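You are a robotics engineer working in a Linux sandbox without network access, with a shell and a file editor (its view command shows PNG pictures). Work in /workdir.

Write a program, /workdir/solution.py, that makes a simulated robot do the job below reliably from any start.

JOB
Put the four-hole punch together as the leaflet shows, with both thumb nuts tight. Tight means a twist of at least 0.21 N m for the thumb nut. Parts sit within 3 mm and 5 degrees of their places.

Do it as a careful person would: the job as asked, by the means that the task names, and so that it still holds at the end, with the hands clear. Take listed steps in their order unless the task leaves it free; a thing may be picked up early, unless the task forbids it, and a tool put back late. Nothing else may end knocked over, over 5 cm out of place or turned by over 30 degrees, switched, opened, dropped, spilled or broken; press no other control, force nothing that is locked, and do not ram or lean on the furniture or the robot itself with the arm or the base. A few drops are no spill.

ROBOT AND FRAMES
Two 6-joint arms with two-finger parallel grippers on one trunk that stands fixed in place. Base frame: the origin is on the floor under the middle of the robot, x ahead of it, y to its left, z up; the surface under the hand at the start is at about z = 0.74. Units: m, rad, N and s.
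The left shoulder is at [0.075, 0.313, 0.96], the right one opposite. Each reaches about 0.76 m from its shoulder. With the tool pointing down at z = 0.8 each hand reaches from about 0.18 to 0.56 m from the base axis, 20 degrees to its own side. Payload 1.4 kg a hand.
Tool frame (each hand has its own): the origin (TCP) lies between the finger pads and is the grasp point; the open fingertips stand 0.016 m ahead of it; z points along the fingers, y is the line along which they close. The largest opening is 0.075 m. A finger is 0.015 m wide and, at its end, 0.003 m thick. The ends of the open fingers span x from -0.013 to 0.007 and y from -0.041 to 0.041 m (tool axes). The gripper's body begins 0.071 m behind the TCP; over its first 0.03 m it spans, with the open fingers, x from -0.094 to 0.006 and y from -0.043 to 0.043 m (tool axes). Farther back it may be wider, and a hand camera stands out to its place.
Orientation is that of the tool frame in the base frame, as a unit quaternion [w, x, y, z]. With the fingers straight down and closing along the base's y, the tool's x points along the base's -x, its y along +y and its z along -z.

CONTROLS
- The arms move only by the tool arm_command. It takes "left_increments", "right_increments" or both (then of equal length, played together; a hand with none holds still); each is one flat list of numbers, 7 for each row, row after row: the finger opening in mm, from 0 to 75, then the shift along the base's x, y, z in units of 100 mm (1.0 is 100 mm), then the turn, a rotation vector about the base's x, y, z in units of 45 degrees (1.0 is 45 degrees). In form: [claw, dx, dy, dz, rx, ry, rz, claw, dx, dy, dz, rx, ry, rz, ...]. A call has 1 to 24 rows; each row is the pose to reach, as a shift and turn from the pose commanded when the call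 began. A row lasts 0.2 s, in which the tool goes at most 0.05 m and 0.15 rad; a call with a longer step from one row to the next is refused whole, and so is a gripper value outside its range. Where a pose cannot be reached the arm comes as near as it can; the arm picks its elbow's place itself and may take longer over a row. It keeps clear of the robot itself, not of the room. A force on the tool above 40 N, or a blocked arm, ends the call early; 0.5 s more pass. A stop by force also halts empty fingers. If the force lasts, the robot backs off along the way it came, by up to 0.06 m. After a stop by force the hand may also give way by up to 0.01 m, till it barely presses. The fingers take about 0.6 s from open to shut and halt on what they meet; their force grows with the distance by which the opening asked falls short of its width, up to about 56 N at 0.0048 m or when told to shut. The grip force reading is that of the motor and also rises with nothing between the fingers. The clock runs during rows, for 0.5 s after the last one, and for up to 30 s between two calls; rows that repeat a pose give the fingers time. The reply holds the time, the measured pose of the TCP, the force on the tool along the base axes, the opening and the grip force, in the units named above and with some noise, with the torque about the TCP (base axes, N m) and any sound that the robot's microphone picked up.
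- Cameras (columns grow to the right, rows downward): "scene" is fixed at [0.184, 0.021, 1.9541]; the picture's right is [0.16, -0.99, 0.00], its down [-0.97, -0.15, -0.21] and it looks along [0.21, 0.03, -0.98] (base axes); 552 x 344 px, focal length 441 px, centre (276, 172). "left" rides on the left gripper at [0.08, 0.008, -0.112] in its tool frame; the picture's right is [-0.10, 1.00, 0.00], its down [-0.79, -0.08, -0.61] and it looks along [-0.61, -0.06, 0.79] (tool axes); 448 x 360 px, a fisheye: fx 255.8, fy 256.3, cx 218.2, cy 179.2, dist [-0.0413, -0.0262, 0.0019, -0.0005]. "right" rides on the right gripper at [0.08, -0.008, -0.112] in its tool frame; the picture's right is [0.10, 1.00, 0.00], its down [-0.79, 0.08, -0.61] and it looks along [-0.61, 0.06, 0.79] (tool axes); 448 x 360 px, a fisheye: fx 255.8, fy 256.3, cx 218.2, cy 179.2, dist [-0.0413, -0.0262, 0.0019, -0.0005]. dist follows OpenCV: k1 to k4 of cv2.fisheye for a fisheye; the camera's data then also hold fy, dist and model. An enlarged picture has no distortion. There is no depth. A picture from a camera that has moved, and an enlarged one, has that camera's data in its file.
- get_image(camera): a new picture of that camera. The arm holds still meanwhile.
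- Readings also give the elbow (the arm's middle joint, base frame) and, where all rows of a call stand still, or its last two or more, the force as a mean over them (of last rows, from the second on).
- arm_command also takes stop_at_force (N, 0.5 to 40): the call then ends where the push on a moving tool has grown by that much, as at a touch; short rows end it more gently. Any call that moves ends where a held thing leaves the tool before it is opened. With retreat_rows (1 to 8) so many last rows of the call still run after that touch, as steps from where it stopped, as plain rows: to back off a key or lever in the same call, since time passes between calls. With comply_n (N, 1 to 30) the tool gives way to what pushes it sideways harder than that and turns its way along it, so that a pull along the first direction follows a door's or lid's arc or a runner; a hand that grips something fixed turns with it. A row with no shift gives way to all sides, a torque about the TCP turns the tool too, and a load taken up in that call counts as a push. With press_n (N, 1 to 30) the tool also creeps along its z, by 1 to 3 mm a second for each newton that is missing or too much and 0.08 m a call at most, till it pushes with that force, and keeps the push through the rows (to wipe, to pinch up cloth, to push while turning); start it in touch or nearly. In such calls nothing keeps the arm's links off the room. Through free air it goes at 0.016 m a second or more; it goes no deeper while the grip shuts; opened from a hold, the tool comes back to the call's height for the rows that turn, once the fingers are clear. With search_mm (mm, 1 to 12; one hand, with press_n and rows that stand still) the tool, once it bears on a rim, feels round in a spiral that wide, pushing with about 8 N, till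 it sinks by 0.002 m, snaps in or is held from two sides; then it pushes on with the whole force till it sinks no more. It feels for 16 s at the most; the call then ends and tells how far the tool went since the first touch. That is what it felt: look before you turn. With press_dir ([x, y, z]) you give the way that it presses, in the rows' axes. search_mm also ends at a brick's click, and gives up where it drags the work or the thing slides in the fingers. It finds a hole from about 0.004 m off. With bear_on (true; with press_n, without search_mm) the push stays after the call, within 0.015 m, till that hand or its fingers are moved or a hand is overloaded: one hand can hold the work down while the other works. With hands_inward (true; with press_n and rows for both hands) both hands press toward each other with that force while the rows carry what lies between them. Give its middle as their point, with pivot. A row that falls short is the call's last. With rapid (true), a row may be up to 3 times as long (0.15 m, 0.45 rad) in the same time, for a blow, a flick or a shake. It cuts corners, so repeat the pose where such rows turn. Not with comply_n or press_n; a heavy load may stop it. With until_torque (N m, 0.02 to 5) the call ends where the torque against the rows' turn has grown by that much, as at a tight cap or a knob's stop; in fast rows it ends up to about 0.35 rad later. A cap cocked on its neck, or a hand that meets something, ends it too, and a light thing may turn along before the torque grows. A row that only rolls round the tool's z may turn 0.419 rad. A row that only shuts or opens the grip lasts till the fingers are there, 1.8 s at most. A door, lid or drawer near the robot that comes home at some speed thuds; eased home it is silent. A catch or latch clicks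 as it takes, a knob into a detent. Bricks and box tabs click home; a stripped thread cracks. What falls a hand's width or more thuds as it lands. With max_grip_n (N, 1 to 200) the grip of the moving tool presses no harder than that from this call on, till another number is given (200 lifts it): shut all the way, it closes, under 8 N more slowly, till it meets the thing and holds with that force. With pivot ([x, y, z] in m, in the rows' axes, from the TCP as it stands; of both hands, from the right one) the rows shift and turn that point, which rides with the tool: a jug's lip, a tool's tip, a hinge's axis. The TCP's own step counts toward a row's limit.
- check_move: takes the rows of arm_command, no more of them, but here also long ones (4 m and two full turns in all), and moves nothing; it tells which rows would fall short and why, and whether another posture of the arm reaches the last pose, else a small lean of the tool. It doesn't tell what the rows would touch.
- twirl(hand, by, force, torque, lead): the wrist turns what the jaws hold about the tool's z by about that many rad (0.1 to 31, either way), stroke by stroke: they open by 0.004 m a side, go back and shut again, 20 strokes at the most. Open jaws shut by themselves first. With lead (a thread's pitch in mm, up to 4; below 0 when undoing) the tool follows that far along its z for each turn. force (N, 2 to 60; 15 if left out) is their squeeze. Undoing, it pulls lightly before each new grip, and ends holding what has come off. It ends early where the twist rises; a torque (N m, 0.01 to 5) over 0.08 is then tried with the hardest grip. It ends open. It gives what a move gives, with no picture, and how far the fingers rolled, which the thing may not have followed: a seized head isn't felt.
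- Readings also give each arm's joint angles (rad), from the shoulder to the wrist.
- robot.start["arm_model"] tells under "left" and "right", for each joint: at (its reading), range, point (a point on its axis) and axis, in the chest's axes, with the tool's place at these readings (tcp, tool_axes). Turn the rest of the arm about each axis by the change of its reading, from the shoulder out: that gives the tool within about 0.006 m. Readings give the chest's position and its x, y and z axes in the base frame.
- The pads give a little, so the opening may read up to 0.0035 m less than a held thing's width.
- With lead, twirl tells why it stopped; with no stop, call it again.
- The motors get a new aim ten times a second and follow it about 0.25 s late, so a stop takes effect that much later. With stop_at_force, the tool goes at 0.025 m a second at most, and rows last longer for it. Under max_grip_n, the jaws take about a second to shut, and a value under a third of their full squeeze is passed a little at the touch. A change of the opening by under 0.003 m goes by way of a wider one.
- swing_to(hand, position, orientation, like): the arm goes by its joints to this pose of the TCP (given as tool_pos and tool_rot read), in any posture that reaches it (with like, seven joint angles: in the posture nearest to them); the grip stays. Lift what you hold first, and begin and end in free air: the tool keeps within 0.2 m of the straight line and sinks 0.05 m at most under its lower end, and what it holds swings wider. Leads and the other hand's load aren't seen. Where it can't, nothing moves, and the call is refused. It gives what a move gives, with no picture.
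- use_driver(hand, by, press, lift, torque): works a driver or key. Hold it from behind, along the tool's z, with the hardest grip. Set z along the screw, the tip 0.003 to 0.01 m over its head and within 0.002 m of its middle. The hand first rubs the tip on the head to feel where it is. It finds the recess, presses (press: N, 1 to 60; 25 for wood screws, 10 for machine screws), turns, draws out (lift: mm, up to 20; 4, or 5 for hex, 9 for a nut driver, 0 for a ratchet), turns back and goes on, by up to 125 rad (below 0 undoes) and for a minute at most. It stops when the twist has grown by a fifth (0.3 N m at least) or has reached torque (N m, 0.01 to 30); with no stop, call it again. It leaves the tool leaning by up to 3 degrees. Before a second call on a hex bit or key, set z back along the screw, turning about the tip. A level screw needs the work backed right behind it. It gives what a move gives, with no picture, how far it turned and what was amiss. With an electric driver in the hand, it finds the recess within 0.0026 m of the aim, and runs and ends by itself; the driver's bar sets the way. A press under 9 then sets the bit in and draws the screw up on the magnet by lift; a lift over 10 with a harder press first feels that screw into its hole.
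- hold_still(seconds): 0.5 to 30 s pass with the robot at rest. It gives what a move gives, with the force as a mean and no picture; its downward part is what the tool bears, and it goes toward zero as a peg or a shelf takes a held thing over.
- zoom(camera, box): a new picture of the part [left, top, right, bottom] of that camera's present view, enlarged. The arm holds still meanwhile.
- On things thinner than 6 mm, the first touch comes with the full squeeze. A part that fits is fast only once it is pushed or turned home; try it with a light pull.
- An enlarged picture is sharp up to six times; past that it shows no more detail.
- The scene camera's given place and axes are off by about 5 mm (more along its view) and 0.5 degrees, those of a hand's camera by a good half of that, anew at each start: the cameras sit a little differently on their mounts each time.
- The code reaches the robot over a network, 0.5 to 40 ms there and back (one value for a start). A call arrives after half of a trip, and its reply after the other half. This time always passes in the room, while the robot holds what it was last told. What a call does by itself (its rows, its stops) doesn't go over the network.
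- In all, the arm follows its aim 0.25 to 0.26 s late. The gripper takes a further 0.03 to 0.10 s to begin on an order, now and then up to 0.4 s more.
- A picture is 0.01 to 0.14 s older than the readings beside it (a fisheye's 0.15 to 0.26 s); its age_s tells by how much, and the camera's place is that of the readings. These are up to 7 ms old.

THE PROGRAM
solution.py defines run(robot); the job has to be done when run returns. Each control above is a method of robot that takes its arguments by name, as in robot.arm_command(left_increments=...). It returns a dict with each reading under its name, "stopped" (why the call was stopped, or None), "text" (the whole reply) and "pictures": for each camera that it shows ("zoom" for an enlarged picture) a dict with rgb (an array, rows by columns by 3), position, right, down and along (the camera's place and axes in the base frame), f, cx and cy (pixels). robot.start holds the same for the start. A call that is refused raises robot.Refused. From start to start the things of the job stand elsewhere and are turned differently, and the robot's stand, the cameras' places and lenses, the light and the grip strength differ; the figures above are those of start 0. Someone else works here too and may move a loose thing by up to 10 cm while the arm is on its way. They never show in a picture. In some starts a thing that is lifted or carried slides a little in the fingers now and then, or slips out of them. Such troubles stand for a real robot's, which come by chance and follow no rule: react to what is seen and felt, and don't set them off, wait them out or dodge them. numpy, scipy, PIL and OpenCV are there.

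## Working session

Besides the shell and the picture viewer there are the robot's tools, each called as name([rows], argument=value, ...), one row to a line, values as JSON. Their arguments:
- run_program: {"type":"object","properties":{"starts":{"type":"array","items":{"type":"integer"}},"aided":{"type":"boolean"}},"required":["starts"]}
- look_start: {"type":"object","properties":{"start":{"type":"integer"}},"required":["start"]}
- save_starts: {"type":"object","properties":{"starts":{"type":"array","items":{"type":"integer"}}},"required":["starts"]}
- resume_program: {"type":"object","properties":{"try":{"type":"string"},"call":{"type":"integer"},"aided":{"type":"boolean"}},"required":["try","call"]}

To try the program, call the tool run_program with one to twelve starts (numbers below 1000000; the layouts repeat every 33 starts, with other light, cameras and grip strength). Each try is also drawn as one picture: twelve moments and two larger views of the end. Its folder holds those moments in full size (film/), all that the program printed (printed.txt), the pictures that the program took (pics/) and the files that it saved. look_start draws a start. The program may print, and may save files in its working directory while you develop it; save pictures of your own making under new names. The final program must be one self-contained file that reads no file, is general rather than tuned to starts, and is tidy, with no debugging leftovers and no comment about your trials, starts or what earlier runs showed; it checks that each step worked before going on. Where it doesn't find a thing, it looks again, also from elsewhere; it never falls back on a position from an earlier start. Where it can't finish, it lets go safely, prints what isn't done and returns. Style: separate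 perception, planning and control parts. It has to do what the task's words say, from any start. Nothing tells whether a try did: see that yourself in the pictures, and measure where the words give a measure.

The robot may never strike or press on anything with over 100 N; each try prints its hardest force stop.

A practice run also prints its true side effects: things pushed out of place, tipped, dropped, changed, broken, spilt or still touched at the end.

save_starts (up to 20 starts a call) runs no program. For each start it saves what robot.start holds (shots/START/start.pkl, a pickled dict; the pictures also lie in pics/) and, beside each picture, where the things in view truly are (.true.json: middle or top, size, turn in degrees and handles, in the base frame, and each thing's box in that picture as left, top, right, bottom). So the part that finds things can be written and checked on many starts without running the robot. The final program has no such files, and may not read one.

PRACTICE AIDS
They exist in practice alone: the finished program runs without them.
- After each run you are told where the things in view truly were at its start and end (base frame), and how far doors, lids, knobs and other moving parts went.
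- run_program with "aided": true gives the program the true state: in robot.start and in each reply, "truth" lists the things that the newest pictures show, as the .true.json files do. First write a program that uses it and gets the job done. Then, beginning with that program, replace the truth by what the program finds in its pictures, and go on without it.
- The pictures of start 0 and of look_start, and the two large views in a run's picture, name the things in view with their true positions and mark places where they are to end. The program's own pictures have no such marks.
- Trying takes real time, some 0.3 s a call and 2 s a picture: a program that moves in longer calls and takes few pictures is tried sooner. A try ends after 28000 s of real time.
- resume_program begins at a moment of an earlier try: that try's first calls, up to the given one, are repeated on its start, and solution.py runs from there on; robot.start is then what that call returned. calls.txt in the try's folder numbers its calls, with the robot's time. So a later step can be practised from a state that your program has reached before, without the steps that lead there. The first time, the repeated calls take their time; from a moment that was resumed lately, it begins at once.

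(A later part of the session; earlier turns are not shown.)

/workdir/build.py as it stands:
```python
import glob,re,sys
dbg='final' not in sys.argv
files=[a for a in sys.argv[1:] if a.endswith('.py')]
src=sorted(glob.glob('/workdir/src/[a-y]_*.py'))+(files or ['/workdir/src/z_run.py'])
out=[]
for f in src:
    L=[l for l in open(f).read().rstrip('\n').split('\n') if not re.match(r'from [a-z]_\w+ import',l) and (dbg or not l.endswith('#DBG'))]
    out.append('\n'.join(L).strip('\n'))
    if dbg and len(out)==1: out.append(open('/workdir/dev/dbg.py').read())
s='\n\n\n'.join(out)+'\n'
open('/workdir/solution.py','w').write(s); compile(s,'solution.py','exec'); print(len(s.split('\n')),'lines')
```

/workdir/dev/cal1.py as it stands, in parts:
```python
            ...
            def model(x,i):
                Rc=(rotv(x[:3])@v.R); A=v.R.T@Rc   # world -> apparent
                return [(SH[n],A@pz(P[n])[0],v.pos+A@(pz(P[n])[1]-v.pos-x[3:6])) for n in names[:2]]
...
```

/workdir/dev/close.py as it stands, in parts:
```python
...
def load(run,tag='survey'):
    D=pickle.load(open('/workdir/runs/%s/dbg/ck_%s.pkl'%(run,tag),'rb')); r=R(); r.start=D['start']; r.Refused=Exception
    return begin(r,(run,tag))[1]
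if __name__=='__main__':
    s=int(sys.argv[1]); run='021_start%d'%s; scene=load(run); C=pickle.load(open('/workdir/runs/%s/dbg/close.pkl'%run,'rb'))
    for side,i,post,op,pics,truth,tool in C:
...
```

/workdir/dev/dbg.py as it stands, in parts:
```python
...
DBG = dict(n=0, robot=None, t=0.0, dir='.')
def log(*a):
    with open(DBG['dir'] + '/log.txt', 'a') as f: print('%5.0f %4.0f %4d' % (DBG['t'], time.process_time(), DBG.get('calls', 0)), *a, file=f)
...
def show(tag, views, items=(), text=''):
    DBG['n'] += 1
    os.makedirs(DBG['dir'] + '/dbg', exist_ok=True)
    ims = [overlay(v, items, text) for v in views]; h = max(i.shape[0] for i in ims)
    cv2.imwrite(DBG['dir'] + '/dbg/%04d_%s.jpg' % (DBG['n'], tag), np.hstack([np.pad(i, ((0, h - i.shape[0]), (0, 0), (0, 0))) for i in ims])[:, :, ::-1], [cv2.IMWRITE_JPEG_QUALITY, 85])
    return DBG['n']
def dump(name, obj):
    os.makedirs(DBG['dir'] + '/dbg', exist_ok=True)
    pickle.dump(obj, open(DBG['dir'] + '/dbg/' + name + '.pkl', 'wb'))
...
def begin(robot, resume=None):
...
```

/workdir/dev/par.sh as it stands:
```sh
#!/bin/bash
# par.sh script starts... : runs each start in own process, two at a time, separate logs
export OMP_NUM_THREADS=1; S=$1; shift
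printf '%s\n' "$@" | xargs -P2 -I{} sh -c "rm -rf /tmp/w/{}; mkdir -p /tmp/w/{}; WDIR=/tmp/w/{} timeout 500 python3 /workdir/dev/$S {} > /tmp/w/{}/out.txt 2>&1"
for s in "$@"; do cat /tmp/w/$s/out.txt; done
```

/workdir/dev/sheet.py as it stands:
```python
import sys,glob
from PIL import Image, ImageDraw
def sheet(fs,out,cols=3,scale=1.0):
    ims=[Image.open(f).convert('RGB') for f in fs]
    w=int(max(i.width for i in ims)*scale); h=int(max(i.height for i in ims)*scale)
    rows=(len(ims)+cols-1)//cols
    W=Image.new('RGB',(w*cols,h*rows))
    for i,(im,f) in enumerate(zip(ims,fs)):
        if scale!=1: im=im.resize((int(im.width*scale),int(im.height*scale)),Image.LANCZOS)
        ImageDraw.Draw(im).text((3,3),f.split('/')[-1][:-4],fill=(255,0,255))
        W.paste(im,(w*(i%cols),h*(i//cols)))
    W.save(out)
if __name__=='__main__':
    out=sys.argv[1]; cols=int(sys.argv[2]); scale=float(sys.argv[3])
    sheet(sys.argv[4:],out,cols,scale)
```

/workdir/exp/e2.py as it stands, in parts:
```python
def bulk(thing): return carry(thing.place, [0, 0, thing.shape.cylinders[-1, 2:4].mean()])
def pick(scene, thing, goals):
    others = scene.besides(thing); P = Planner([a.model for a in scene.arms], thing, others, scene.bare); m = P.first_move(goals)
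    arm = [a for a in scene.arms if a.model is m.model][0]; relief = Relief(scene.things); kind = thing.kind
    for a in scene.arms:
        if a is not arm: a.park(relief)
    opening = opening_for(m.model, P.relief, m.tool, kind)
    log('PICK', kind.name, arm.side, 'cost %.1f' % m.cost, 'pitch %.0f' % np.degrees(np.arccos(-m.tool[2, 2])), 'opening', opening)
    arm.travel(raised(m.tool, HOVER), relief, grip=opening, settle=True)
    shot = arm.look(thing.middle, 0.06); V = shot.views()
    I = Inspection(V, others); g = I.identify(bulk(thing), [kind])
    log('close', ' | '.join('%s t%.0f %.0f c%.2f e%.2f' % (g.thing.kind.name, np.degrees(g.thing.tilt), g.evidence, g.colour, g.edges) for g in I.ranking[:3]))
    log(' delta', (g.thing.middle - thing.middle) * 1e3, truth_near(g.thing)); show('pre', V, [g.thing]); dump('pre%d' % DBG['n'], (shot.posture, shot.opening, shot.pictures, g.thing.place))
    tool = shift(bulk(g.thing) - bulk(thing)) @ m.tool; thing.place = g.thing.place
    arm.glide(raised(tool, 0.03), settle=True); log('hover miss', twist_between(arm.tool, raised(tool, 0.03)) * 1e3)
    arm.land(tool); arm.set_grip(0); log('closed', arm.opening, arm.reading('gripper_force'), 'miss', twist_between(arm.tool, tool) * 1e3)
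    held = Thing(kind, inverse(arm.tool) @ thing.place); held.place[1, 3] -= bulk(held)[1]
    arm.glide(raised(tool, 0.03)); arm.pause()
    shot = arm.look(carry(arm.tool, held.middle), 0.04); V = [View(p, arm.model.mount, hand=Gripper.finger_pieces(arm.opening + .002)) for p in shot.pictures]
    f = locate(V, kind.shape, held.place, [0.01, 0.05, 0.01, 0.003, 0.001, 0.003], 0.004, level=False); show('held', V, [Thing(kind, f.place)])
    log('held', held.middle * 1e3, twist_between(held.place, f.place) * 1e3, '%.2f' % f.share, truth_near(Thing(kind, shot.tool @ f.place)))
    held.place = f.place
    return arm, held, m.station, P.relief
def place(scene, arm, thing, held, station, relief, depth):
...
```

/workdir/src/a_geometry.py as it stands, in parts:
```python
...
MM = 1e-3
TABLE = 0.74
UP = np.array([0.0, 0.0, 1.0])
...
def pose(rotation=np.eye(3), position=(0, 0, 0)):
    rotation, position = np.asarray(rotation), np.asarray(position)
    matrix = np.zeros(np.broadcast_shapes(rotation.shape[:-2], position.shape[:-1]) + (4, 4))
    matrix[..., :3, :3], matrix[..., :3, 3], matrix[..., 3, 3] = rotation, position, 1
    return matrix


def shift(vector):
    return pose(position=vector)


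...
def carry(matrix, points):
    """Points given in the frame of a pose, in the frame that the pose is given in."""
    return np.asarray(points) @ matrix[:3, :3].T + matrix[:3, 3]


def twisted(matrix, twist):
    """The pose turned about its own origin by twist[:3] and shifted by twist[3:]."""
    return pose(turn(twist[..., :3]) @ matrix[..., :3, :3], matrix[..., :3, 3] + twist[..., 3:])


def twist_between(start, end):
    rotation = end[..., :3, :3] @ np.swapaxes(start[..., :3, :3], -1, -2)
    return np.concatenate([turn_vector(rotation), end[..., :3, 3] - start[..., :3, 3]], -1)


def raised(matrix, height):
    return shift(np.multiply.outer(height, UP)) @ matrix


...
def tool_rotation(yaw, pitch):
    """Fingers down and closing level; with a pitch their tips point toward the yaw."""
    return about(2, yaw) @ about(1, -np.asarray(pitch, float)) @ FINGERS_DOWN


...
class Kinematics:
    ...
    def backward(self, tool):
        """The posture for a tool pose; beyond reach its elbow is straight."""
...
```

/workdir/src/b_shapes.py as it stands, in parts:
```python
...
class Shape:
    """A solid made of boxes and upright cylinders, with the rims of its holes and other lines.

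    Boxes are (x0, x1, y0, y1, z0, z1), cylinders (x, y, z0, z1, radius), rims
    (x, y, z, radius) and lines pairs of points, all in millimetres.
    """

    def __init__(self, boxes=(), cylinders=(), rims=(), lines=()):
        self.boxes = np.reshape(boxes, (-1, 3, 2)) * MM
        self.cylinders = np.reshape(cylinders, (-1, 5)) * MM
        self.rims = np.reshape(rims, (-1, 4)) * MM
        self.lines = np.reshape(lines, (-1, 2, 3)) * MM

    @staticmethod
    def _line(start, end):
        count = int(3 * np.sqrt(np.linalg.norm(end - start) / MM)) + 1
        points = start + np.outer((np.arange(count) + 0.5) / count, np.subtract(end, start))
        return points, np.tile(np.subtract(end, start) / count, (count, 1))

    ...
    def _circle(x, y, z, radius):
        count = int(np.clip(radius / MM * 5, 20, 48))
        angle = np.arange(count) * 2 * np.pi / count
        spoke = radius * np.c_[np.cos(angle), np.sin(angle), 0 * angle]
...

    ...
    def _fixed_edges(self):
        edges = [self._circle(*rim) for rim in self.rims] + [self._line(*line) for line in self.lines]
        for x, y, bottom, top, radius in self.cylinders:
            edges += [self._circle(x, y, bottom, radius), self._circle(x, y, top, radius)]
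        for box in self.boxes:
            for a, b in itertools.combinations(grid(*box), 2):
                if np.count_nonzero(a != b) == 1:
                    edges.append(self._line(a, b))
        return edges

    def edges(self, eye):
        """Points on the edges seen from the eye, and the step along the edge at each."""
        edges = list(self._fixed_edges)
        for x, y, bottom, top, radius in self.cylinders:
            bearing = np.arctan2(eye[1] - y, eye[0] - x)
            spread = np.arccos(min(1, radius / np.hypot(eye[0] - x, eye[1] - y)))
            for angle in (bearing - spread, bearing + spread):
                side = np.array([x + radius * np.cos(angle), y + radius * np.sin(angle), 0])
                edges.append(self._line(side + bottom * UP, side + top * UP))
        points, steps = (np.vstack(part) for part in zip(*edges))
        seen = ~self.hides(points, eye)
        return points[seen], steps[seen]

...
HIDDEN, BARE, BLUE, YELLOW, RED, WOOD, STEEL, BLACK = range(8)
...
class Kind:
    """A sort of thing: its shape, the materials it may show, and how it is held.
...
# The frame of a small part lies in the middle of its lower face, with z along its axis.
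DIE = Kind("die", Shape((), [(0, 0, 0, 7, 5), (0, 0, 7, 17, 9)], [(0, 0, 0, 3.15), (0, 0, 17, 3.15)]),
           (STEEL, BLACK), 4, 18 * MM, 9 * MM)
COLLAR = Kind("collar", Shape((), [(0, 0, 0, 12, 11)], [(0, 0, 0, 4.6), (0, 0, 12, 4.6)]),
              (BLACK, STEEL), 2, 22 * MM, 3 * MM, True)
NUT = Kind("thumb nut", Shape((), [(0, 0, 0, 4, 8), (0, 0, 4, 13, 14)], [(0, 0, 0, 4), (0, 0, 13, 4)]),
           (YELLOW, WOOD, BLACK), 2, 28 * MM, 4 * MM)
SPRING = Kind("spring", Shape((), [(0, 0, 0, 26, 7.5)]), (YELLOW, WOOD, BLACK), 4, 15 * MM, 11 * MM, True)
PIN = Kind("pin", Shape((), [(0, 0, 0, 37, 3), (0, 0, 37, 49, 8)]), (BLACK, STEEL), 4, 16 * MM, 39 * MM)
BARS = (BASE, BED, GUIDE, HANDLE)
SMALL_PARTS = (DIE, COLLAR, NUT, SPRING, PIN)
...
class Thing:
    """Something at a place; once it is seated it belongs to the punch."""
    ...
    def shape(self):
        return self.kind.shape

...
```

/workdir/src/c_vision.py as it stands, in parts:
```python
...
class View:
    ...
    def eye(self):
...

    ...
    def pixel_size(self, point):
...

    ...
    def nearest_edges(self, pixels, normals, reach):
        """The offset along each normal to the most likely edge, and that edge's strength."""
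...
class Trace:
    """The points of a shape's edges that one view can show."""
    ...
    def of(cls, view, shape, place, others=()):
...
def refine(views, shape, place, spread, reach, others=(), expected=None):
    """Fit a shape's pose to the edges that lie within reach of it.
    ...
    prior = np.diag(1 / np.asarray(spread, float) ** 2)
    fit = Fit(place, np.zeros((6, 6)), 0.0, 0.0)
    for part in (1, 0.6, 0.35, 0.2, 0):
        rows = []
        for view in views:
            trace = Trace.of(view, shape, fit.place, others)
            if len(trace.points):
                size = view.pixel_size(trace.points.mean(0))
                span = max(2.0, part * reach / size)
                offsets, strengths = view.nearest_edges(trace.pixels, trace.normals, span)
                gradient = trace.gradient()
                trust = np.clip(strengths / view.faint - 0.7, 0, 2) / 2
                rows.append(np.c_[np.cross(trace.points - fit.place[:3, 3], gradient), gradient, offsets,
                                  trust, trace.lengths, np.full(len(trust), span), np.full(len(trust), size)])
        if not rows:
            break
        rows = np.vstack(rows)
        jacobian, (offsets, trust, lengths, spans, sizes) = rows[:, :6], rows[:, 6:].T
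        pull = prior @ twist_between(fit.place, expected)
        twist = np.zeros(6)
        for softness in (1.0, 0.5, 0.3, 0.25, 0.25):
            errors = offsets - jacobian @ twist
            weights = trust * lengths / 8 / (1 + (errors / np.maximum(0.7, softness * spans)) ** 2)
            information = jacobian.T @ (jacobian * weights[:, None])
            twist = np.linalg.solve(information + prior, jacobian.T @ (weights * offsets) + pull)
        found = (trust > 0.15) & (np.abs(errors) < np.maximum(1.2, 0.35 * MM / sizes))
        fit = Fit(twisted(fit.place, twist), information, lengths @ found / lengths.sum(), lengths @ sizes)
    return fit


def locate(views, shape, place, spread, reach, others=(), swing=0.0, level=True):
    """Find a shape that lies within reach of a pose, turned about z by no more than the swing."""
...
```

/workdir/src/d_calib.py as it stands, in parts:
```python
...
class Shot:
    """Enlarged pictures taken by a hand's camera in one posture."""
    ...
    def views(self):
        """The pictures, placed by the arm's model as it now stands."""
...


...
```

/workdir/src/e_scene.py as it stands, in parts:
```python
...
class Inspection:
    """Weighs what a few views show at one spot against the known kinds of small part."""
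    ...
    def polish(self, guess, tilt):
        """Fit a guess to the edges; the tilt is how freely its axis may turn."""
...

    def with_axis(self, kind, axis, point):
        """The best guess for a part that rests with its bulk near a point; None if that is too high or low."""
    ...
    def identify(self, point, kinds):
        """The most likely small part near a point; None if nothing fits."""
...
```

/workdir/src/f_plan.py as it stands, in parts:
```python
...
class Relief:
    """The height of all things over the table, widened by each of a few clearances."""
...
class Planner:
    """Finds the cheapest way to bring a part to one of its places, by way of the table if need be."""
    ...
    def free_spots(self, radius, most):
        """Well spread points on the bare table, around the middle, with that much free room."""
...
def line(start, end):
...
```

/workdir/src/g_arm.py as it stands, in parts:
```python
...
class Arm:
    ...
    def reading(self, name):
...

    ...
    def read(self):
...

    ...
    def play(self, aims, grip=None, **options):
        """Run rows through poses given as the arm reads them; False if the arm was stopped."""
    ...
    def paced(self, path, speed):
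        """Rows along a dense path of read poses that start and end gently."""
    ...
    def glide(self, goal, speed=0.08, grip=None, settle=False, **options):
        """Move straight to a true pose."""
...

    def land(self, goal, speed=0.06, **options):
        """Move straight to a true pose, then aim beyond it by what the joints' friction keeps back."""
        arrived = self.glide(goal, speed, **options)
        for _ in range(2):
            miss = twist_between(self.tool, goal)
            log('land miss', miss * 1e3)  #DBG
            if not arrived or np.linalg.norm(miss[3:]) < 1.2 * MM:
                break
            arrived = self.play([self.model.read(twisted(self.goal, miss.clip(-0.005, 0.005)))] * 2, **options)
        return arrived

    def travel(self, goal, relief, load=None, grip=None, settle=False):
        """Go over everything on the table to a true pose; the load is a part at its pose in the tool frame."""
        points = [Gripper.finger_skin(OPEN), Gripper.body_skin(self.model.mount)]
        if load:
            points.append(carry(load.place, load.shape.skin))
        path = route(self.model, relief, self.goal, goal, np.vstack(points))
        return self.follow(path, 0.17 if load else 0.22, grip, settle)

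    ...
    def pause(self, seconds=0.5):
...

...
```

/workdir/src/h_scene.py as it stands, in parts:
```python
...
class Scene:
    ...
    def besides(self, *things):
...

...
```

View /tmp/w/a.png

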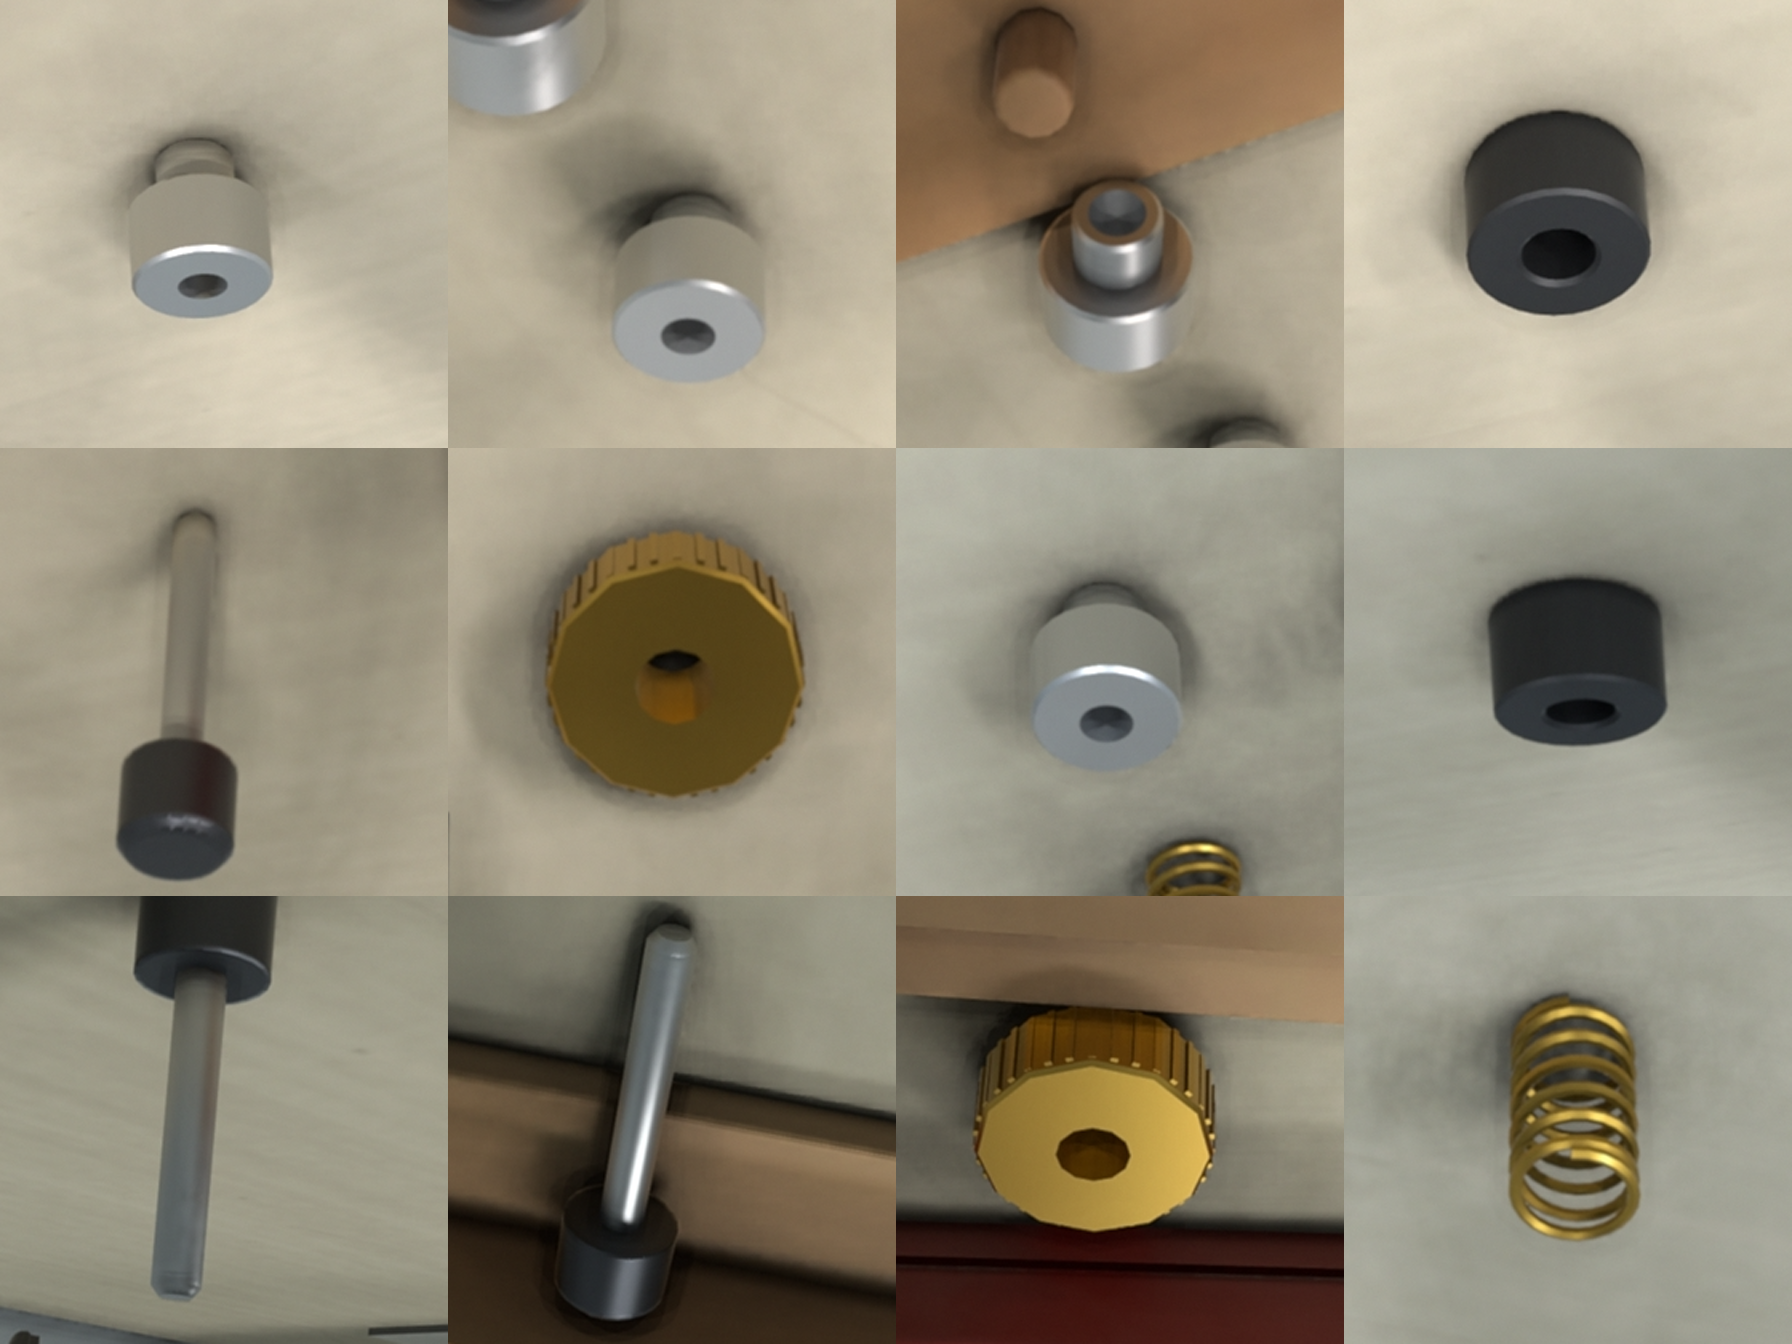

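```bash
cd /workdir; python3 - <<'EOF'
import re
s=open('src/b_shapes.py').read()
s=s.replace('''    Boxes are (x0, x1, y0, y1, z0, z1), cylinders (x, y, z0, z1, radius), rims
    (x, y, z, radius) and lines pairs of points, all in millimetres.
    """

    def __init__(self, boxes=(), cylinders=(), rims=(), lines=()):
        self.boxes = np.reshape(boxes, (-1, 3, 2)) * MM
        self.cylinders = np.reshape(cylinders, (-1, 5)) * MM
''','''    Boxes are (x0, x1, y0, y1, z0, z1), cylinders (x, y, z0, z1, radius), rims (x, y, z, radius),
    lines pairs of points and bevels (lower, upper) for each cylinder, all in millimetres.
    """

    def __init__(self, boxes=(), cylinders=(), rims=(), lines=(), bevels=0):
        self.boxes = np.reshape(boxes, (-1, 3, 2)) * MM
        self.cylinders = np.reshape(cylinders, (-1, 5)) * MM
        self.bevels = np.broadcast_to(bevels, (len(self.cylinders), 2)) * MM
''')
s=s.replace('''        for x, y, bottom, top, radius in self.cylinders:
            edges += [self._circle(x, y, bottom, radius), self._circle(x, y, top, radius)]
''','''        for (x, y, bottom, top, radius), (lower, upper) in zip(self.cylinders, self.bevels):
            circles = {(bottom, radius - lower), (bottom + lower, radius), (top - upper, radius), (top, radius - upper)}
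            edges += [self._circle(x, y, *circle) for circle in circles]
''')
s=s.replace('''        for x, y, bottom, top, radius in self.cylinders:
            bearing''','''        for (x, y, bottom, top, radius), (lower, upper) in zip(self.cylinders, self.bevels):
            bearing''').replace("edges.append(self._line(side + bottom * UP, side + top * UP))","edges.append(self._line(side + (bottom + lower) * UP, side + (top - upper) * UP))")
open('src/b_shapes.py','w').write(s)
s=open('src/c_vision.py').read()
s=s.replace('''                span = max(2.0, part * reach / size)''','''                span = max(2.0, 0.3 * MM / size, part * reach / size)''')
s=s.replace('''            weights = trust * lengths / 8 / (1 + (errors / np.maximum(0.7, softness * spans)) ** 2)
''','''            weights = worth / (1 + (errors / np.maximum(0.7, softness * spans)) ** 2)
''').replace('''        pull = prior @ twist_between(fit.place, expected)
''','''        worth = trust * lengths / np.maximum(8, 3 * MM / sizes) / np.maximum(1, 0.15 * MM / sizes) ** 2
        pull = prior @ twist_between(fit.place, expected)
''')
open('src/c_vision.py','w').write(s)
EOF
cat > dev/shapefit.py <<'EOF'
import sys; sys.path.insert(0,'/workdir/dev'); import lib, close
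from sol import *
from scipy.optimize import minimize
name=sys.argv[1]
MK={'die':(lambda p:Shape((),[(0,0,0,p[0],p[1]),(0,0,p[0],17,9)],[(0,0,17,p[2])],bevels=[(p[3],0),(p[4],p[5])]),[7,5,3.15,.8,.6,.6]),
'collar':(lambda p:Shape((),[(0,0,0,p[0],11)],[(0,0,p[0],p[1])],bevels=p[2]),[12,4.8,.4]),
'pin':(lambda p:Shape((),[(0,0,0,p[0],p[1]),(0,0,p[0],49,8)],bevels=[(p[2],0),(p[3],p[4])]),[37,3,1,.4,1.3]),
'thumb_nut':(lambda p:Shape((),[(0,0,0,p[0],8),(0,0,p[0],13,14)],[(0,0,13,p[1])],bevels=[(0,0),(0,p[2])]),[4,4,.6]),
'spring':(lambda p:Shape((),[(0,0,0,p[0],7.5)],[(0,0,p[0]-.5,p[2])],bevels=p[1]),[26,.4,5.8])}[name]
data=[]
for s in (0,2,16,18):
    run='021_start%d'%s; scene=close.load(run)
    for side,i,post,op,pics,truth,tool in pickle.load(open('/workdir/runs/%s/dbg/close.pkl'%run,'rb')):
        arm=[a for a in scene.arms if a.side==side][0]; t=scene.things[i]
        if t.kind.name!=name.replace('_',' ') or t.tilt>.1: continue
        V=Shot(arm.model,post,op,pics).views(); I=Inspection(V,scene.besides(t))
        g=I.with_axis(t.kind,UP,carry(t.place,[0,0,t.shape.cylinders[-1,2:4].mean()]))
        if g: g=I.polish(g,.01)
        if g and g.edges>.45: data.append((V,g.thing.place,t.place,s))
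SP=[.01]*3+[.01]*3
def cost(p,verbose=False):
    sh=MK[0](np.abs(p)); tot=[]
    for k,(V,P,P0,s) in enumerate(data):
        f=refine(V,sh,P,SP,1*MM); tr=Trace.of(V[0],sh,f.place); size=V[0].pixel_size(P[:3,3])
        o,st=V[0].nearest_edges(tr.pixels,tr.normals,4); ok=st>V[0].faint
        tot.append(np.average(np.where(ok,np.minimum(np.abs(o)*size/MM,.4),.4),weights=tr.lengths))
        if verbose: data[k]=(V,f.place,P0,s)
    return np.mean(tot)
p=np.array(MK[1],float); print(name,len(data),'start %.4f'%cost(p,True),'%.4f'%cost(p,True))
for step in (.3,.15,.15):
    for i in range(len(p)):
        c=[cost(p+d*step*np.eye(len(p))[i]) for d in (-2,-1,0,1,2)]; p[i]+=(np.argmin(c)-2)*step
    print(np.round(p,2).tolist(),'%.4f'%cost(p,True))
print(' height',np.array([P[2,3]-TABLE for V,P,P0,s in data])*1e3); print(' start ',np.array([s for V,P,P0,s in data])*1.)
for V,P,P0,s in data[:4]: show('f',V,[Thing(Kind('x',MK[0](np.abs(p)),()),P)])
EOF
dev/par.sh shapefit.py die collar pin thumb_nut spring
```

```text
die 13 start 0.1124 0.1115
[6.7, 5.0, 3.15, 0.8, 0.6, 0.6] 0.1044
[6.85, 5.0, 3.15, 0.8, 0.6, 0.6] 0.1024
[6.85, 5.0, 3.15, 0.8, 0.6, 0.6] 0.1021
 height [-0.1  5.9 -1.7  0.9  0.9  0.5  2.3 -3.8  6.1 -1.2 -0.7  4.9 -4. ]
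 start  [ 0.  0.  0.  0.  2.  2.  2. 16. 16. 18. 18. 18. 18.]
collar 7 start 0.1833 0.1833
[12.3, 5.1, 0.4] 0.1727
[12.3, 5.1, 0.55] 0.1566
[12.45, 5.1, 0.55] 0.1541
 height [-1.5 -4.3 -1.2 -2.3 -4.   0.  -3.3]
 start  [ 0.  0.  2.  2. 16. 16. 18.]
pin 13 start 0.1649 0.1618
[36.7, 3.0, 0.7, -0.2, 1.3] 0.1436
[36.85, 3.0, 0.85, -0.05, 1.3] 0.1386
[37.0, 3.0, 0.85, -0.05, 1.3] 0.1366
 height [-4.3 -3.8 -4.7 -3.7 -4.6 -4.4 -5.1  3.1 -3.2 -6.2 -6.  -6.6 -6. ]
 start  [ 0.  2.  2.  2.  2. 16. 16. 16. 16. 18. 18. 18. 18.]
thumb_nut 6 start 0.2029 0.2021
[4.6, 4.3, 0.6] 0.1759
[4.6, 4.3, 0.6] 0.1742
[4.6, 4.3, 0.6] 0.1735
 height [ 0.1 -1.4 -0.1 -2.5  5.7  4.3]
 start  [ 0.  0.  2. 16. 18. 18.]
spring 15 start 0.2045 0.2026
[25.7, 0.1, 5.2] 0.1873
[25.4, -0.05, 4.9] 0.1781
[25.1, -0.05, 4.6] 0.1729
 height [-0.4 -5.  -6.9 -3.2 -4.3 -3.2  1.6 -3.7 -4.5  0.   0.4 -2.9 -2.6 -7.  -6.2]
 start  [ 0.  0.  0.  0.  2.  2.  2.  2. 16. 16. 16. 16. 18. 18. 18.]
```

```bash
cd /workdir; cat > dev/gam.py <<'EOF'
import sys; sys.path.insert(0,'/workdir/dev'); import lib, close
from sol import *
SH={DIE:Shape((),[(0,0,0,7,5),(0,0,7,17,9)],[(0,0,17,3.15)],bevels=[(.8,0),(.6,.6)]),COLLAR:Shape((),[(0,0,0,12,11)],[(0,0,12,5.1)],bevels=.5),
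PIN:Shape((),[(0,0,0,37,3),(0,0,37,49,8)],bevels=[(.9,0),(.3,1.3)]),NUT:Shape((),[(0,0,0,4,8),(0,0,4,13,14)],[(0,0,13,4.2)],bevels=[(0,0),(0,.6)]),SPRING:Shape((),[(0,0,0,26,7.5)],bevels=.4)}
for s in (0,2,16,18):
    run='021_start%d'%s; scene=close.load(run); rows={}
    for side,i,post,op,pics,truth,tool in pickle.load(open('/workdir/runs/%s/dbg/close.pkl'%run,'rb')):
        arm=[a for a in scene.arms if a.side==side][0]; t=scene.things[i]
        if t.tilt>.1: continue
        V=Shot(arm.model,post,op,pics).views()
        if t.kind.small:
            g=Inspection(V,scene.besides(t)).with_axis(t.kind,UP,carry(t.place,[0,0,t.shape.cylinders[-1,2:4].mean()]))
            if g: g=Inspection(V,scene.besides(t)).polish(g,.01)
            if not g or g.edges<.45: continue
            P=g.thing.place; sh=SH[t.kind]
        else: P=locate(V,t.shape,t.place,[.01]*6,.008).place; sh=t.shape
        r=[]
        for gam in (.5,1,2):
            V=Shot(arm.model,post,op,pics).views(); v=V[0]
            v.smooth=cv2.GaussianBlur((v.rgb.astype(np.float32)/255)**gam,(0,0),.8)/(2*gam*.6**(gam-.5))
            f=refine(V,sh,P,[.01]*6,MM); f=refine(V,sh,f.place,[.01]*6,MM); r.append((f.place[2,3]-TABLE)*1e3)
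        rows.setdefault(t.kind.name,[]).append(r)
    print(s,' | '.join('%s %s'%(k[:5],np.median(v,0)) for k,v in rows.items()))
EOF
OMP_NUM_THREADS=1 python3 dev/gam.py
```

```text
0 die [0.8 0.7 0.7] | paper [-1.  -1.1 -1.2] | colla [-1.8 -1.5 -1. ] | thumb [-1.5 -1.5 -1.7] | sprin [-3.6 -3.7 -3.4] | guide [-1.7 -1.7 -1.9] | pin [-3.7 -3.5 -3.1] | handl [-1.9 -1.7 -1.3]
2 die [1.3 1.3 1.2] | paper [0.2 0.3 0.2] | colla [-0.8 -0.5  0. ] | sprin [-2.9 -2.2 -1.3] | guide [-2.5 -2.4 -3. ] | thumb [-0.4  0.7  1.2] | pin [-3.6 -3.2 -2.6] | handl [-1.9 -1.2 -0.3]
16 die [1.4 1.4 2.8] | colla [-1.4 -1.3 -1. ] | paper [3.8 3.7 3.5] | guide [-1.8 -2.1 -2.7] | thumb [-4.3 -3.9 -2.8] | sprin [-3.  -2.7 -2.9] | pin [-3.4 -2.7 -1.4] | handl [-2.8 -1.9 -0.5]
18 die [-0.6 -0.6 -0.5] | paper [-1.3 -1.3 -1.6] | colla [-2.  -1.8 -1. ] | sprin [-5.3 -4.7 -4. ] | guide [-3.3 -3.6 -4.1] | thumb [4.  4.  4.1] | pin [-5.6 -5.3 -4.4] | handl [0.5 0.7 1.6]
```

```bash
cd /workdir; python3 - <<'EOF'
s=open('src/b_shapes.py').read()
a=s.index('DIE = Kind("die"'); b=s.index('BARS = (')
s=s[:a]+'''DIE = Kind("die", Shape((), [(0, 0, 0, 7, 5), (0, 0, 7, 17, 9.1)], [(0, 0, 0, 3.15), (0, 0, 17, 3.15)],
                        bevels=[(0.8, 0), (0.6, 0.6)]), (STEEL, BLACK), 4, 18 * MM, 9 * MM)
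COLLAR = Kind("collar", Shape((), [(0, 0, 0, 12, 11)], [(0, 0, 0, 5.1), (0, 0, 12, 5.1)], bevels=0.4),
              (BLACK, STEEL), 2, 22 * MM, 3 * MM, True)
NUT = Kind("thumb nut", Shape((), [(0, 0, 0, 4, 8), (0, 0, 4, 13, 14)], [(0, 0, 0, 4.2), (0, 0, 13, 4.2)],
                              bevels=[(0, 0), (0, 0.6)]), (YELLOW, WOOD, BLACK), 2, 28 * MM, 4 * MM)
SPRING = Kind("spring", Shape((), [(0, 0, 0, 26, 7.4)], bevels=0.4), (YELLOW, WOOD, BLACK), 4, 15 * MM, 11 * MM, True)
PIN = Kind("pin", Shape((), [(0, 0, 0, 37, 3), (0, 0, 37, 49, 7.9)], bevels=[(0.9, 0), (0, 1.3)]),
           (BLACK, STEEL), 4, 16 * MM, 39 * MM)
'''+s[b:]
open('src/b_shapes.py','w').write(s)
s=open('src/g_arm.py').read()
a=s.index('    def land('); b=s.index('    def travel(')
s=s[:a]+'''    def land(self, goal, speed=0.06, **options):
        """Move straight to a true pose, then aim beyond it by what the joints' friction keeps back."""
        rows = self.paced(self.model.read(line(self.goal, goal)), speed)
        arrived = self.play(np.concatenate([rows, rows[[-1, -1]]]), **options)
        miss = twist_between(self.tool, goal)
        log('land miss', miss * 1e3)  #DBG
        if arrived and np.linalg.norm(miss[3:]) > 1.5 * MM:
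            arrived = self.play([self.model.read(twisted(goal, 0.7 * miss.clip(-0.005, 0.005)))] * 3, **options)
            log('land miss again', twist_between(self.tool, goal) * 1e3)  #DBG
        return arrived

'''+s[b:]
open('src/g_arm.py','w').write(s)
s=open('exp/e2.py').read()
s=s.replace("I = Inspection(V, others); g = I.identify(bulk(thing), [kind])","I = Inspection(V, others); g = I.polish(I.with_axis(kind, thing.place[:3, 2], bulk(thing)), 0.01); I.ranking = [g]")
s=s.replace("[:2]:","[:4]:")
open('exp/e2.py','w').write(s)
EOF
python3 build.py exp/e2.py
```

```text
1868 lines
```

resume_program(try="019_start7", call=108, aided=true)

```text
start 7: the program crashed; ended at 170 s after 51 calls; force stops 1, the hardest at 40 N; side effects: none; picture: runs/022_start7/film.png
truly, at the start (base frame, m): punch base middle [0.486, 0.045, 0.773], turned -83.0 degrees; punch die middle [0.595, 0.223, 0.748], turned -70.0 degrees; return spring middle [0.511, 0.542, 0.753], turned 135.0 degrees; punch pin middle [0.762, -0.244, 0.764], turned 107.0 degrees; punch die middle [0.616, 0.051, 0.748], turned -55.0 degrees; return spring middle [0.369, 0.151, 0.753], turned 57.0 degrees; punch pin middle [0.717, -0.323, 0.764], turned -98.0 degrees; punch die middle [0.651, 0.466, 0.748], turned 56.0 degrees; return spring middle [0.388, 0.381, 0.759], turned -149.0 degrees; punch pin middle [0.66, -0.336, 0.764], turned -76.0 degrees; punch die middle [0.401, 0.552, 0.748], turned 179.0 degrees; return spring middle [0.503, 0.347, 0.753], turned -125.0 degrees; punch pin middle [0.399, -0.399, 0.77], turned 74.0 degrees; spacer collar middle [0.306, 0.378, 0.746], turned 159.0 degrees; spacer collar middle [0.305, 0.115, 0.746], turned -9.0 degrees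; paper bed middle [0.485, 0.287, 0.749], turned 1.0 degrees
truly, at the end (base frame, m): punch base middle [0.487, 0.045, 0.773], turned -83.0 degrees; punch die middle [0.494, 0.087, 0.759], turned -81.0 degrees; return spring middle [0.511, 0.542, 0.753], turned 135.0 degrees; punch pin middle [0.762, -0.244, 0.764], turned 107.0 degrees; punch die middle [0.498, 0.165, 0.766], turned -23.0 degrees; punch pin middle [0.717, -0.323, 0.764], turned -98.0 degrees; punch die middle [0.651, 0.466, 0.748], turned 56.0 degrees; return spring middle [0.388, 0.381, 0.759], turned -149.0 degrees; punch pin middle [0.66, -0.336, 0.764], turned -76.0 degrees; punch die middle [0.401, 0.552, 0.748], turned 179.0 degrees; return spring middle [0.503, 0.347, 0.753], turned -125.0 degrees; punch pin middle [0.399, -0.399, 0.77], turned 74.0 degrees; spacer collar middle [0.306, 0.378, 0.746], turned 159.0 degrees; spacer collar middle [0.305, 0.115, 0.746], turned -9.0 degrees; paper bed middle [0.485, 0.287, 0.749], turned 1.0 degrees; guide bar middle [0.491, -0.169, 0.748], turned 0.0 degrees
Traceback (most recent call last):
  File "solution.py", line 1866, in run
    place(scene, arm, thing, held, station, relief, 7 * MM)
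    ~~~~~^^^^^^^^^^^^^^^^^^^^^^^^^^^^^^^^^^^^^^^^^^^^^^^^^^
  File "solution.py", line 1845, in place
    arm.travel(raised(tool, depth + 0.015), relief, held, settle=True)
               ~~~~~~^^^^^^^^^^^^^^^^^^^^^
  File "solution.py", line 88, in raised
    return shift(np.multiply.outer(height, UP)) @ matrix
           ~~~~~~~~~~~~~~~~~~~~~~~~~~~~~~~~~~~~~^~~~~~~~
ValueError: matmul: Input operand 1 does not have enough dimensions (has 0, gufunc core with signature (n?,k),(k,m?)->(n?,m?) requires 1)
```

```bash
cd /workdir; cut -c1-330 runs/022_start7/log.txt; python3 dev/sheet.py /tmp/w/a.png 5 0.75 runs/022_start7/dbg/*.jpg
```

```text
    0    1  108 PICK die left cost 0.9 pitch 22 opening 0.033
   75    1  111 close die t0 303 c0.48 e0.62
   75    1  111  delta [ 1.6 -0.3 -2.1] truth [595. 223. 748.] tilt 0 yaw -70.0 err [ 0.8 -5.  -1.6]
   80    1  112 hover miss [ 0.8  1.5  2.   0.3  0.6 -0.2]
   82    1  113 land miss [ 1.9  7.9  0.3 -0.9  0.2 -3.3]
   83    1  114 land miss again [-1.4 -0.   1.8  0.3  0.2  0.6]
   84    1  115 closed 0.0167 59.1 miss [-0.8  1.9 -0.2 -0.2 -0.   0.9]
   86    2  118 held [ 3.4 -0.  16.6] [-1.3 11.5  0.6  0.2 -0.   1.4] 0.93 truth [592. 224. 772.] tilt 1 yaw -70.0 err [ 1.7 -6.2 -2.1]
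   93    2  121 base fit [-3.  -5.3  2.   1.3 -1.7  0.2] at hole [ 1.2 -1.7  0. ] 0.91
   97    2  122 hover miss [ 1.1 -3.2  0.9  1.1 -0.7  1.1]
   97    2  123 truth [494.  86. 774.] tilt 1 yaw -81.0 err [ 0.6 -5.5 -2.6] station [494.5  81.5 749. ]
   98    2  124 miss [  4.3   0.6  -0.4  -0.4   0.2 -10.5] [1.1, -1.0, -0.7]
  102    2  125   reply arm_command ['the left tool went since the first touch: [-0.0012, 0.0009, -0.0058]', 'stopped in row 5 (left hand): it sank and bears again, or is held from two sides; the commanded pose is now the measured one']
  102    2  125 stopped left stopped in row 5 (left hand): it sank and bears again, or is held from two sides; the commanded pose is now the measured one
  102    2  125 after search [-1.5 -6.4  0.7  0.8 -0.7  0.3] [0.9, 0.0, -0.1]
  102    2  126 truth [494.  87. 760.] tilt 0 yaw -81.0 err [ 0.8 -6.4 -2.8]
  103    2  127 opened [-1.5 -6.4  0.7  0.7 -0.6  0.3]
  104    2  128 lifted miss [-1.2 -4.7  0.7  0.9 -0.9  6.3]
  104    2  129 truth [494.  87. 759.] tilt 0 yaw -81.0 err [ 0.5 -5.5 -1.5]
  104    2  129 PICK die left cost 1.1 pitch 38 opening 0.033
  109    2  131 close die t0 241 c0.37 e0.60
  109    2  131  delta [-0.5  0.2 -1.8] truth [616.  51. 748.] tilt 0 yaw -55.0 err [-0.7 -6.5 -1.7]
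  114    2  132 hover miss [ 1.3  0.6  0.2 -0.5 -0.3  2.3]
  116    2  133 land miss [ 2.6  6.8  0.3 -1.7  0.3 -3.2]
  117    2  134 land miss again [ 2.6  6.9  0.3 -1.4  0.6  0.2]
  118    2  135 closed 0.0161 59.2 miss [ 5.1  6.3 -1.1 -1.5  0.2  0.2]
  120    2  138 held [ 7.1  0.  15.6] [-0.8  2.5  0.6  0.8  0.2  1.4] 0.91 truth [613.  52. 767.] tilt 1 yaw -56.0 err [-0.3 -6.4 -1.4]
  126    2  141 base fit [ 0.3  3.   0.1  0.  -2.5 -0.2] at hole [ 0.1 -2.5 -0.1] 0.90
  131    2  142 hover miss [-5.  -4.7 -1.3  0.5 -0.4  4.3]
  131    2  143 truth [485. 167. 771.] tilt 0 yaw -19.0 err [-0.8 -8.  -2.9] station [484.8 160.9 749. ]
  132    2  144 miss [-3.1 -2.7 -0.6 -1.2  0.  -6. ] [-0.1, -0.3, 0.0]
  150    2  145   reply arm_command ['the left tool went since the first touch: [-0.0001, -0.0001, -0.0008]']
  150    2  145 after search [ 44.6 175.7 -12.8  -6.9   4.4  -1.2] [-0.5, -1.1, 8.1]
  150    2  146 truth [497. 163. 767.] tilt 11 yaw -19.0 err [-2.1 -9.6 -7.3]
  151    2  147 opened [ 37.  135.    5.7   1.2   2.7   7.1]
  152    2  148 lifted miss [-12.9   9.2  -4.3  30.1  -9.8  41.8]
  152    3  149 truth [498. 165. 766.] tilt 0 yaw -23.0 err [-13.2  -4.1  -8.5]
  152    3  149 PICK die left cost 0.9 pitch 30 opening 0.033
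  159    3  152 close die t0 70 c0.05 e0.55
  159    3  152  delta [-0.4  0.7 -0.7] truth [401. 552. 748.] tilt 0 yaw 179.0 err [ 1.  -3.2  0.1]
  164    3  153 hover miss [ 1.6  8.4 -3.3 30.  -6.5 39.5]
  165    3  154 land miss [-4.6  8.4 -4.3 30.5 -6.6 13.6]
  166    3  155 land miss again [-10.2  -2.   -8.2  29.7  -5.7  13.4]
  167    3  156   reply arm_command ['stops so far: 1, the hardest at 40 N', 'stopped in row 1 (left hand): the force on the tool passed its limit at 40 N (the readings are from after the stop); the commanded pose is now the measured one']
  167    3  156 stopped left stopped in row 1 (left hand): the force on the tool passed its limit at 40 N (the readings are from after the stop); the commanded pose is now the measured one
  167    3  156 closed 0.0061 0.0 miss [-17.9  -2.  -12.1  29.   -7.8  10.1]
  169    3  157   reply arm_command ['stops so far: 1, the hardest at 40 N']
  170    3  158   reply hold_still ['stops so far: 1, the hardest at 40 N']
  170    3  159 held [-16.3  -0.   17.7] [ 0.  0.  0. -4. -4. -4.] 0.00 truth [401. 552. 748.] tilt 0 yaw 179.0 err [18.2  4.4 40.4]
```

View /tmp/w/a.png

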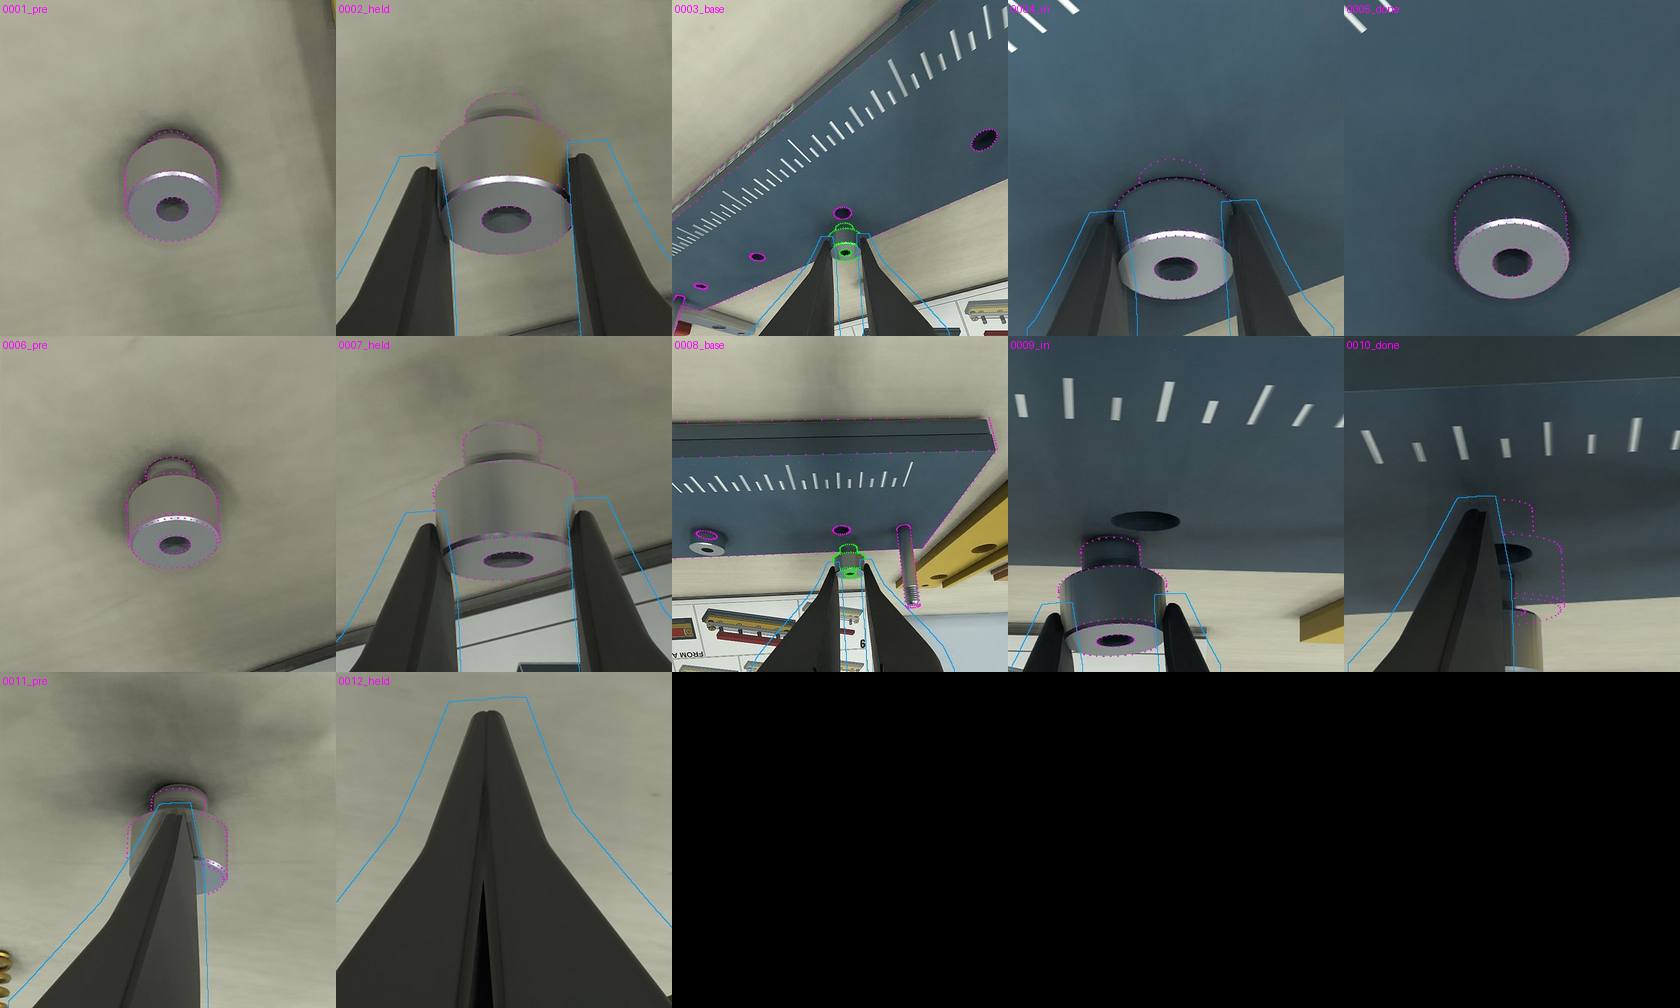

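```bash
cd /workdir; cat > exp/e4.py <<'EOF'
def run(robot):
    robot, scene = begin(robot, ('019_start7', 'survey')); relief = Relief(scene.things); out = []
    arm = scene.arms[0]
    P = Planner([a.model for a in scene.arms], scene.base, scene.things, scene.bare)
    spot = P.free_spots(40 * MM, 24); spot = min(spot, key=lambda p: np.linalg.norm(p - [0.4, 0.15])); log(spot)
    def rec(tag):
        arm.pause(0.6); out.append((tag, arm.kinematics.backward(arm.aim), arm.kinematics.backward(arm.read), arm.reading('wrist_force'), arm.reading('moment'), arm.tool))
        log(tag, twist_between(arm.tool, arm.goal) * 1e3, arm.reading('wrist_force'), arm.reading('moment'))
    for yaw, pitch in ((-0.4, 0.6), (0.3, 0.4)):
        T = pose(tool_rotation(yaw, pitch), [*spot, TABLE + 0.016])
        arm.travel(raised(T, 0.03), relief, grip=0.0, settle=True); rec('hover')
        for d in (5, 0, -5, -10, -15, -22):
            arm.glide(raised(T, d * MM), 0.04); rec('d%d' % d)
        for v in ((8, 0), (0, 8), (-8, 0), (0, -8), (0, 0)):
            arm.glide(shift(np.array([*v, -15]) * MM) @ T, 0.04); rec('v%s' % (v,))
        arm.glide(raised(T, 0.03)); rec('up')
    dump('stiff', (out, arm.kinematics))
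EOF
sed -i "s/dump('stiff', (out, arm.kinematics))/dump('stiff', out)/" exp/e4.py; python3 build.py exp/e4.py
```

```text
1837 lines
```

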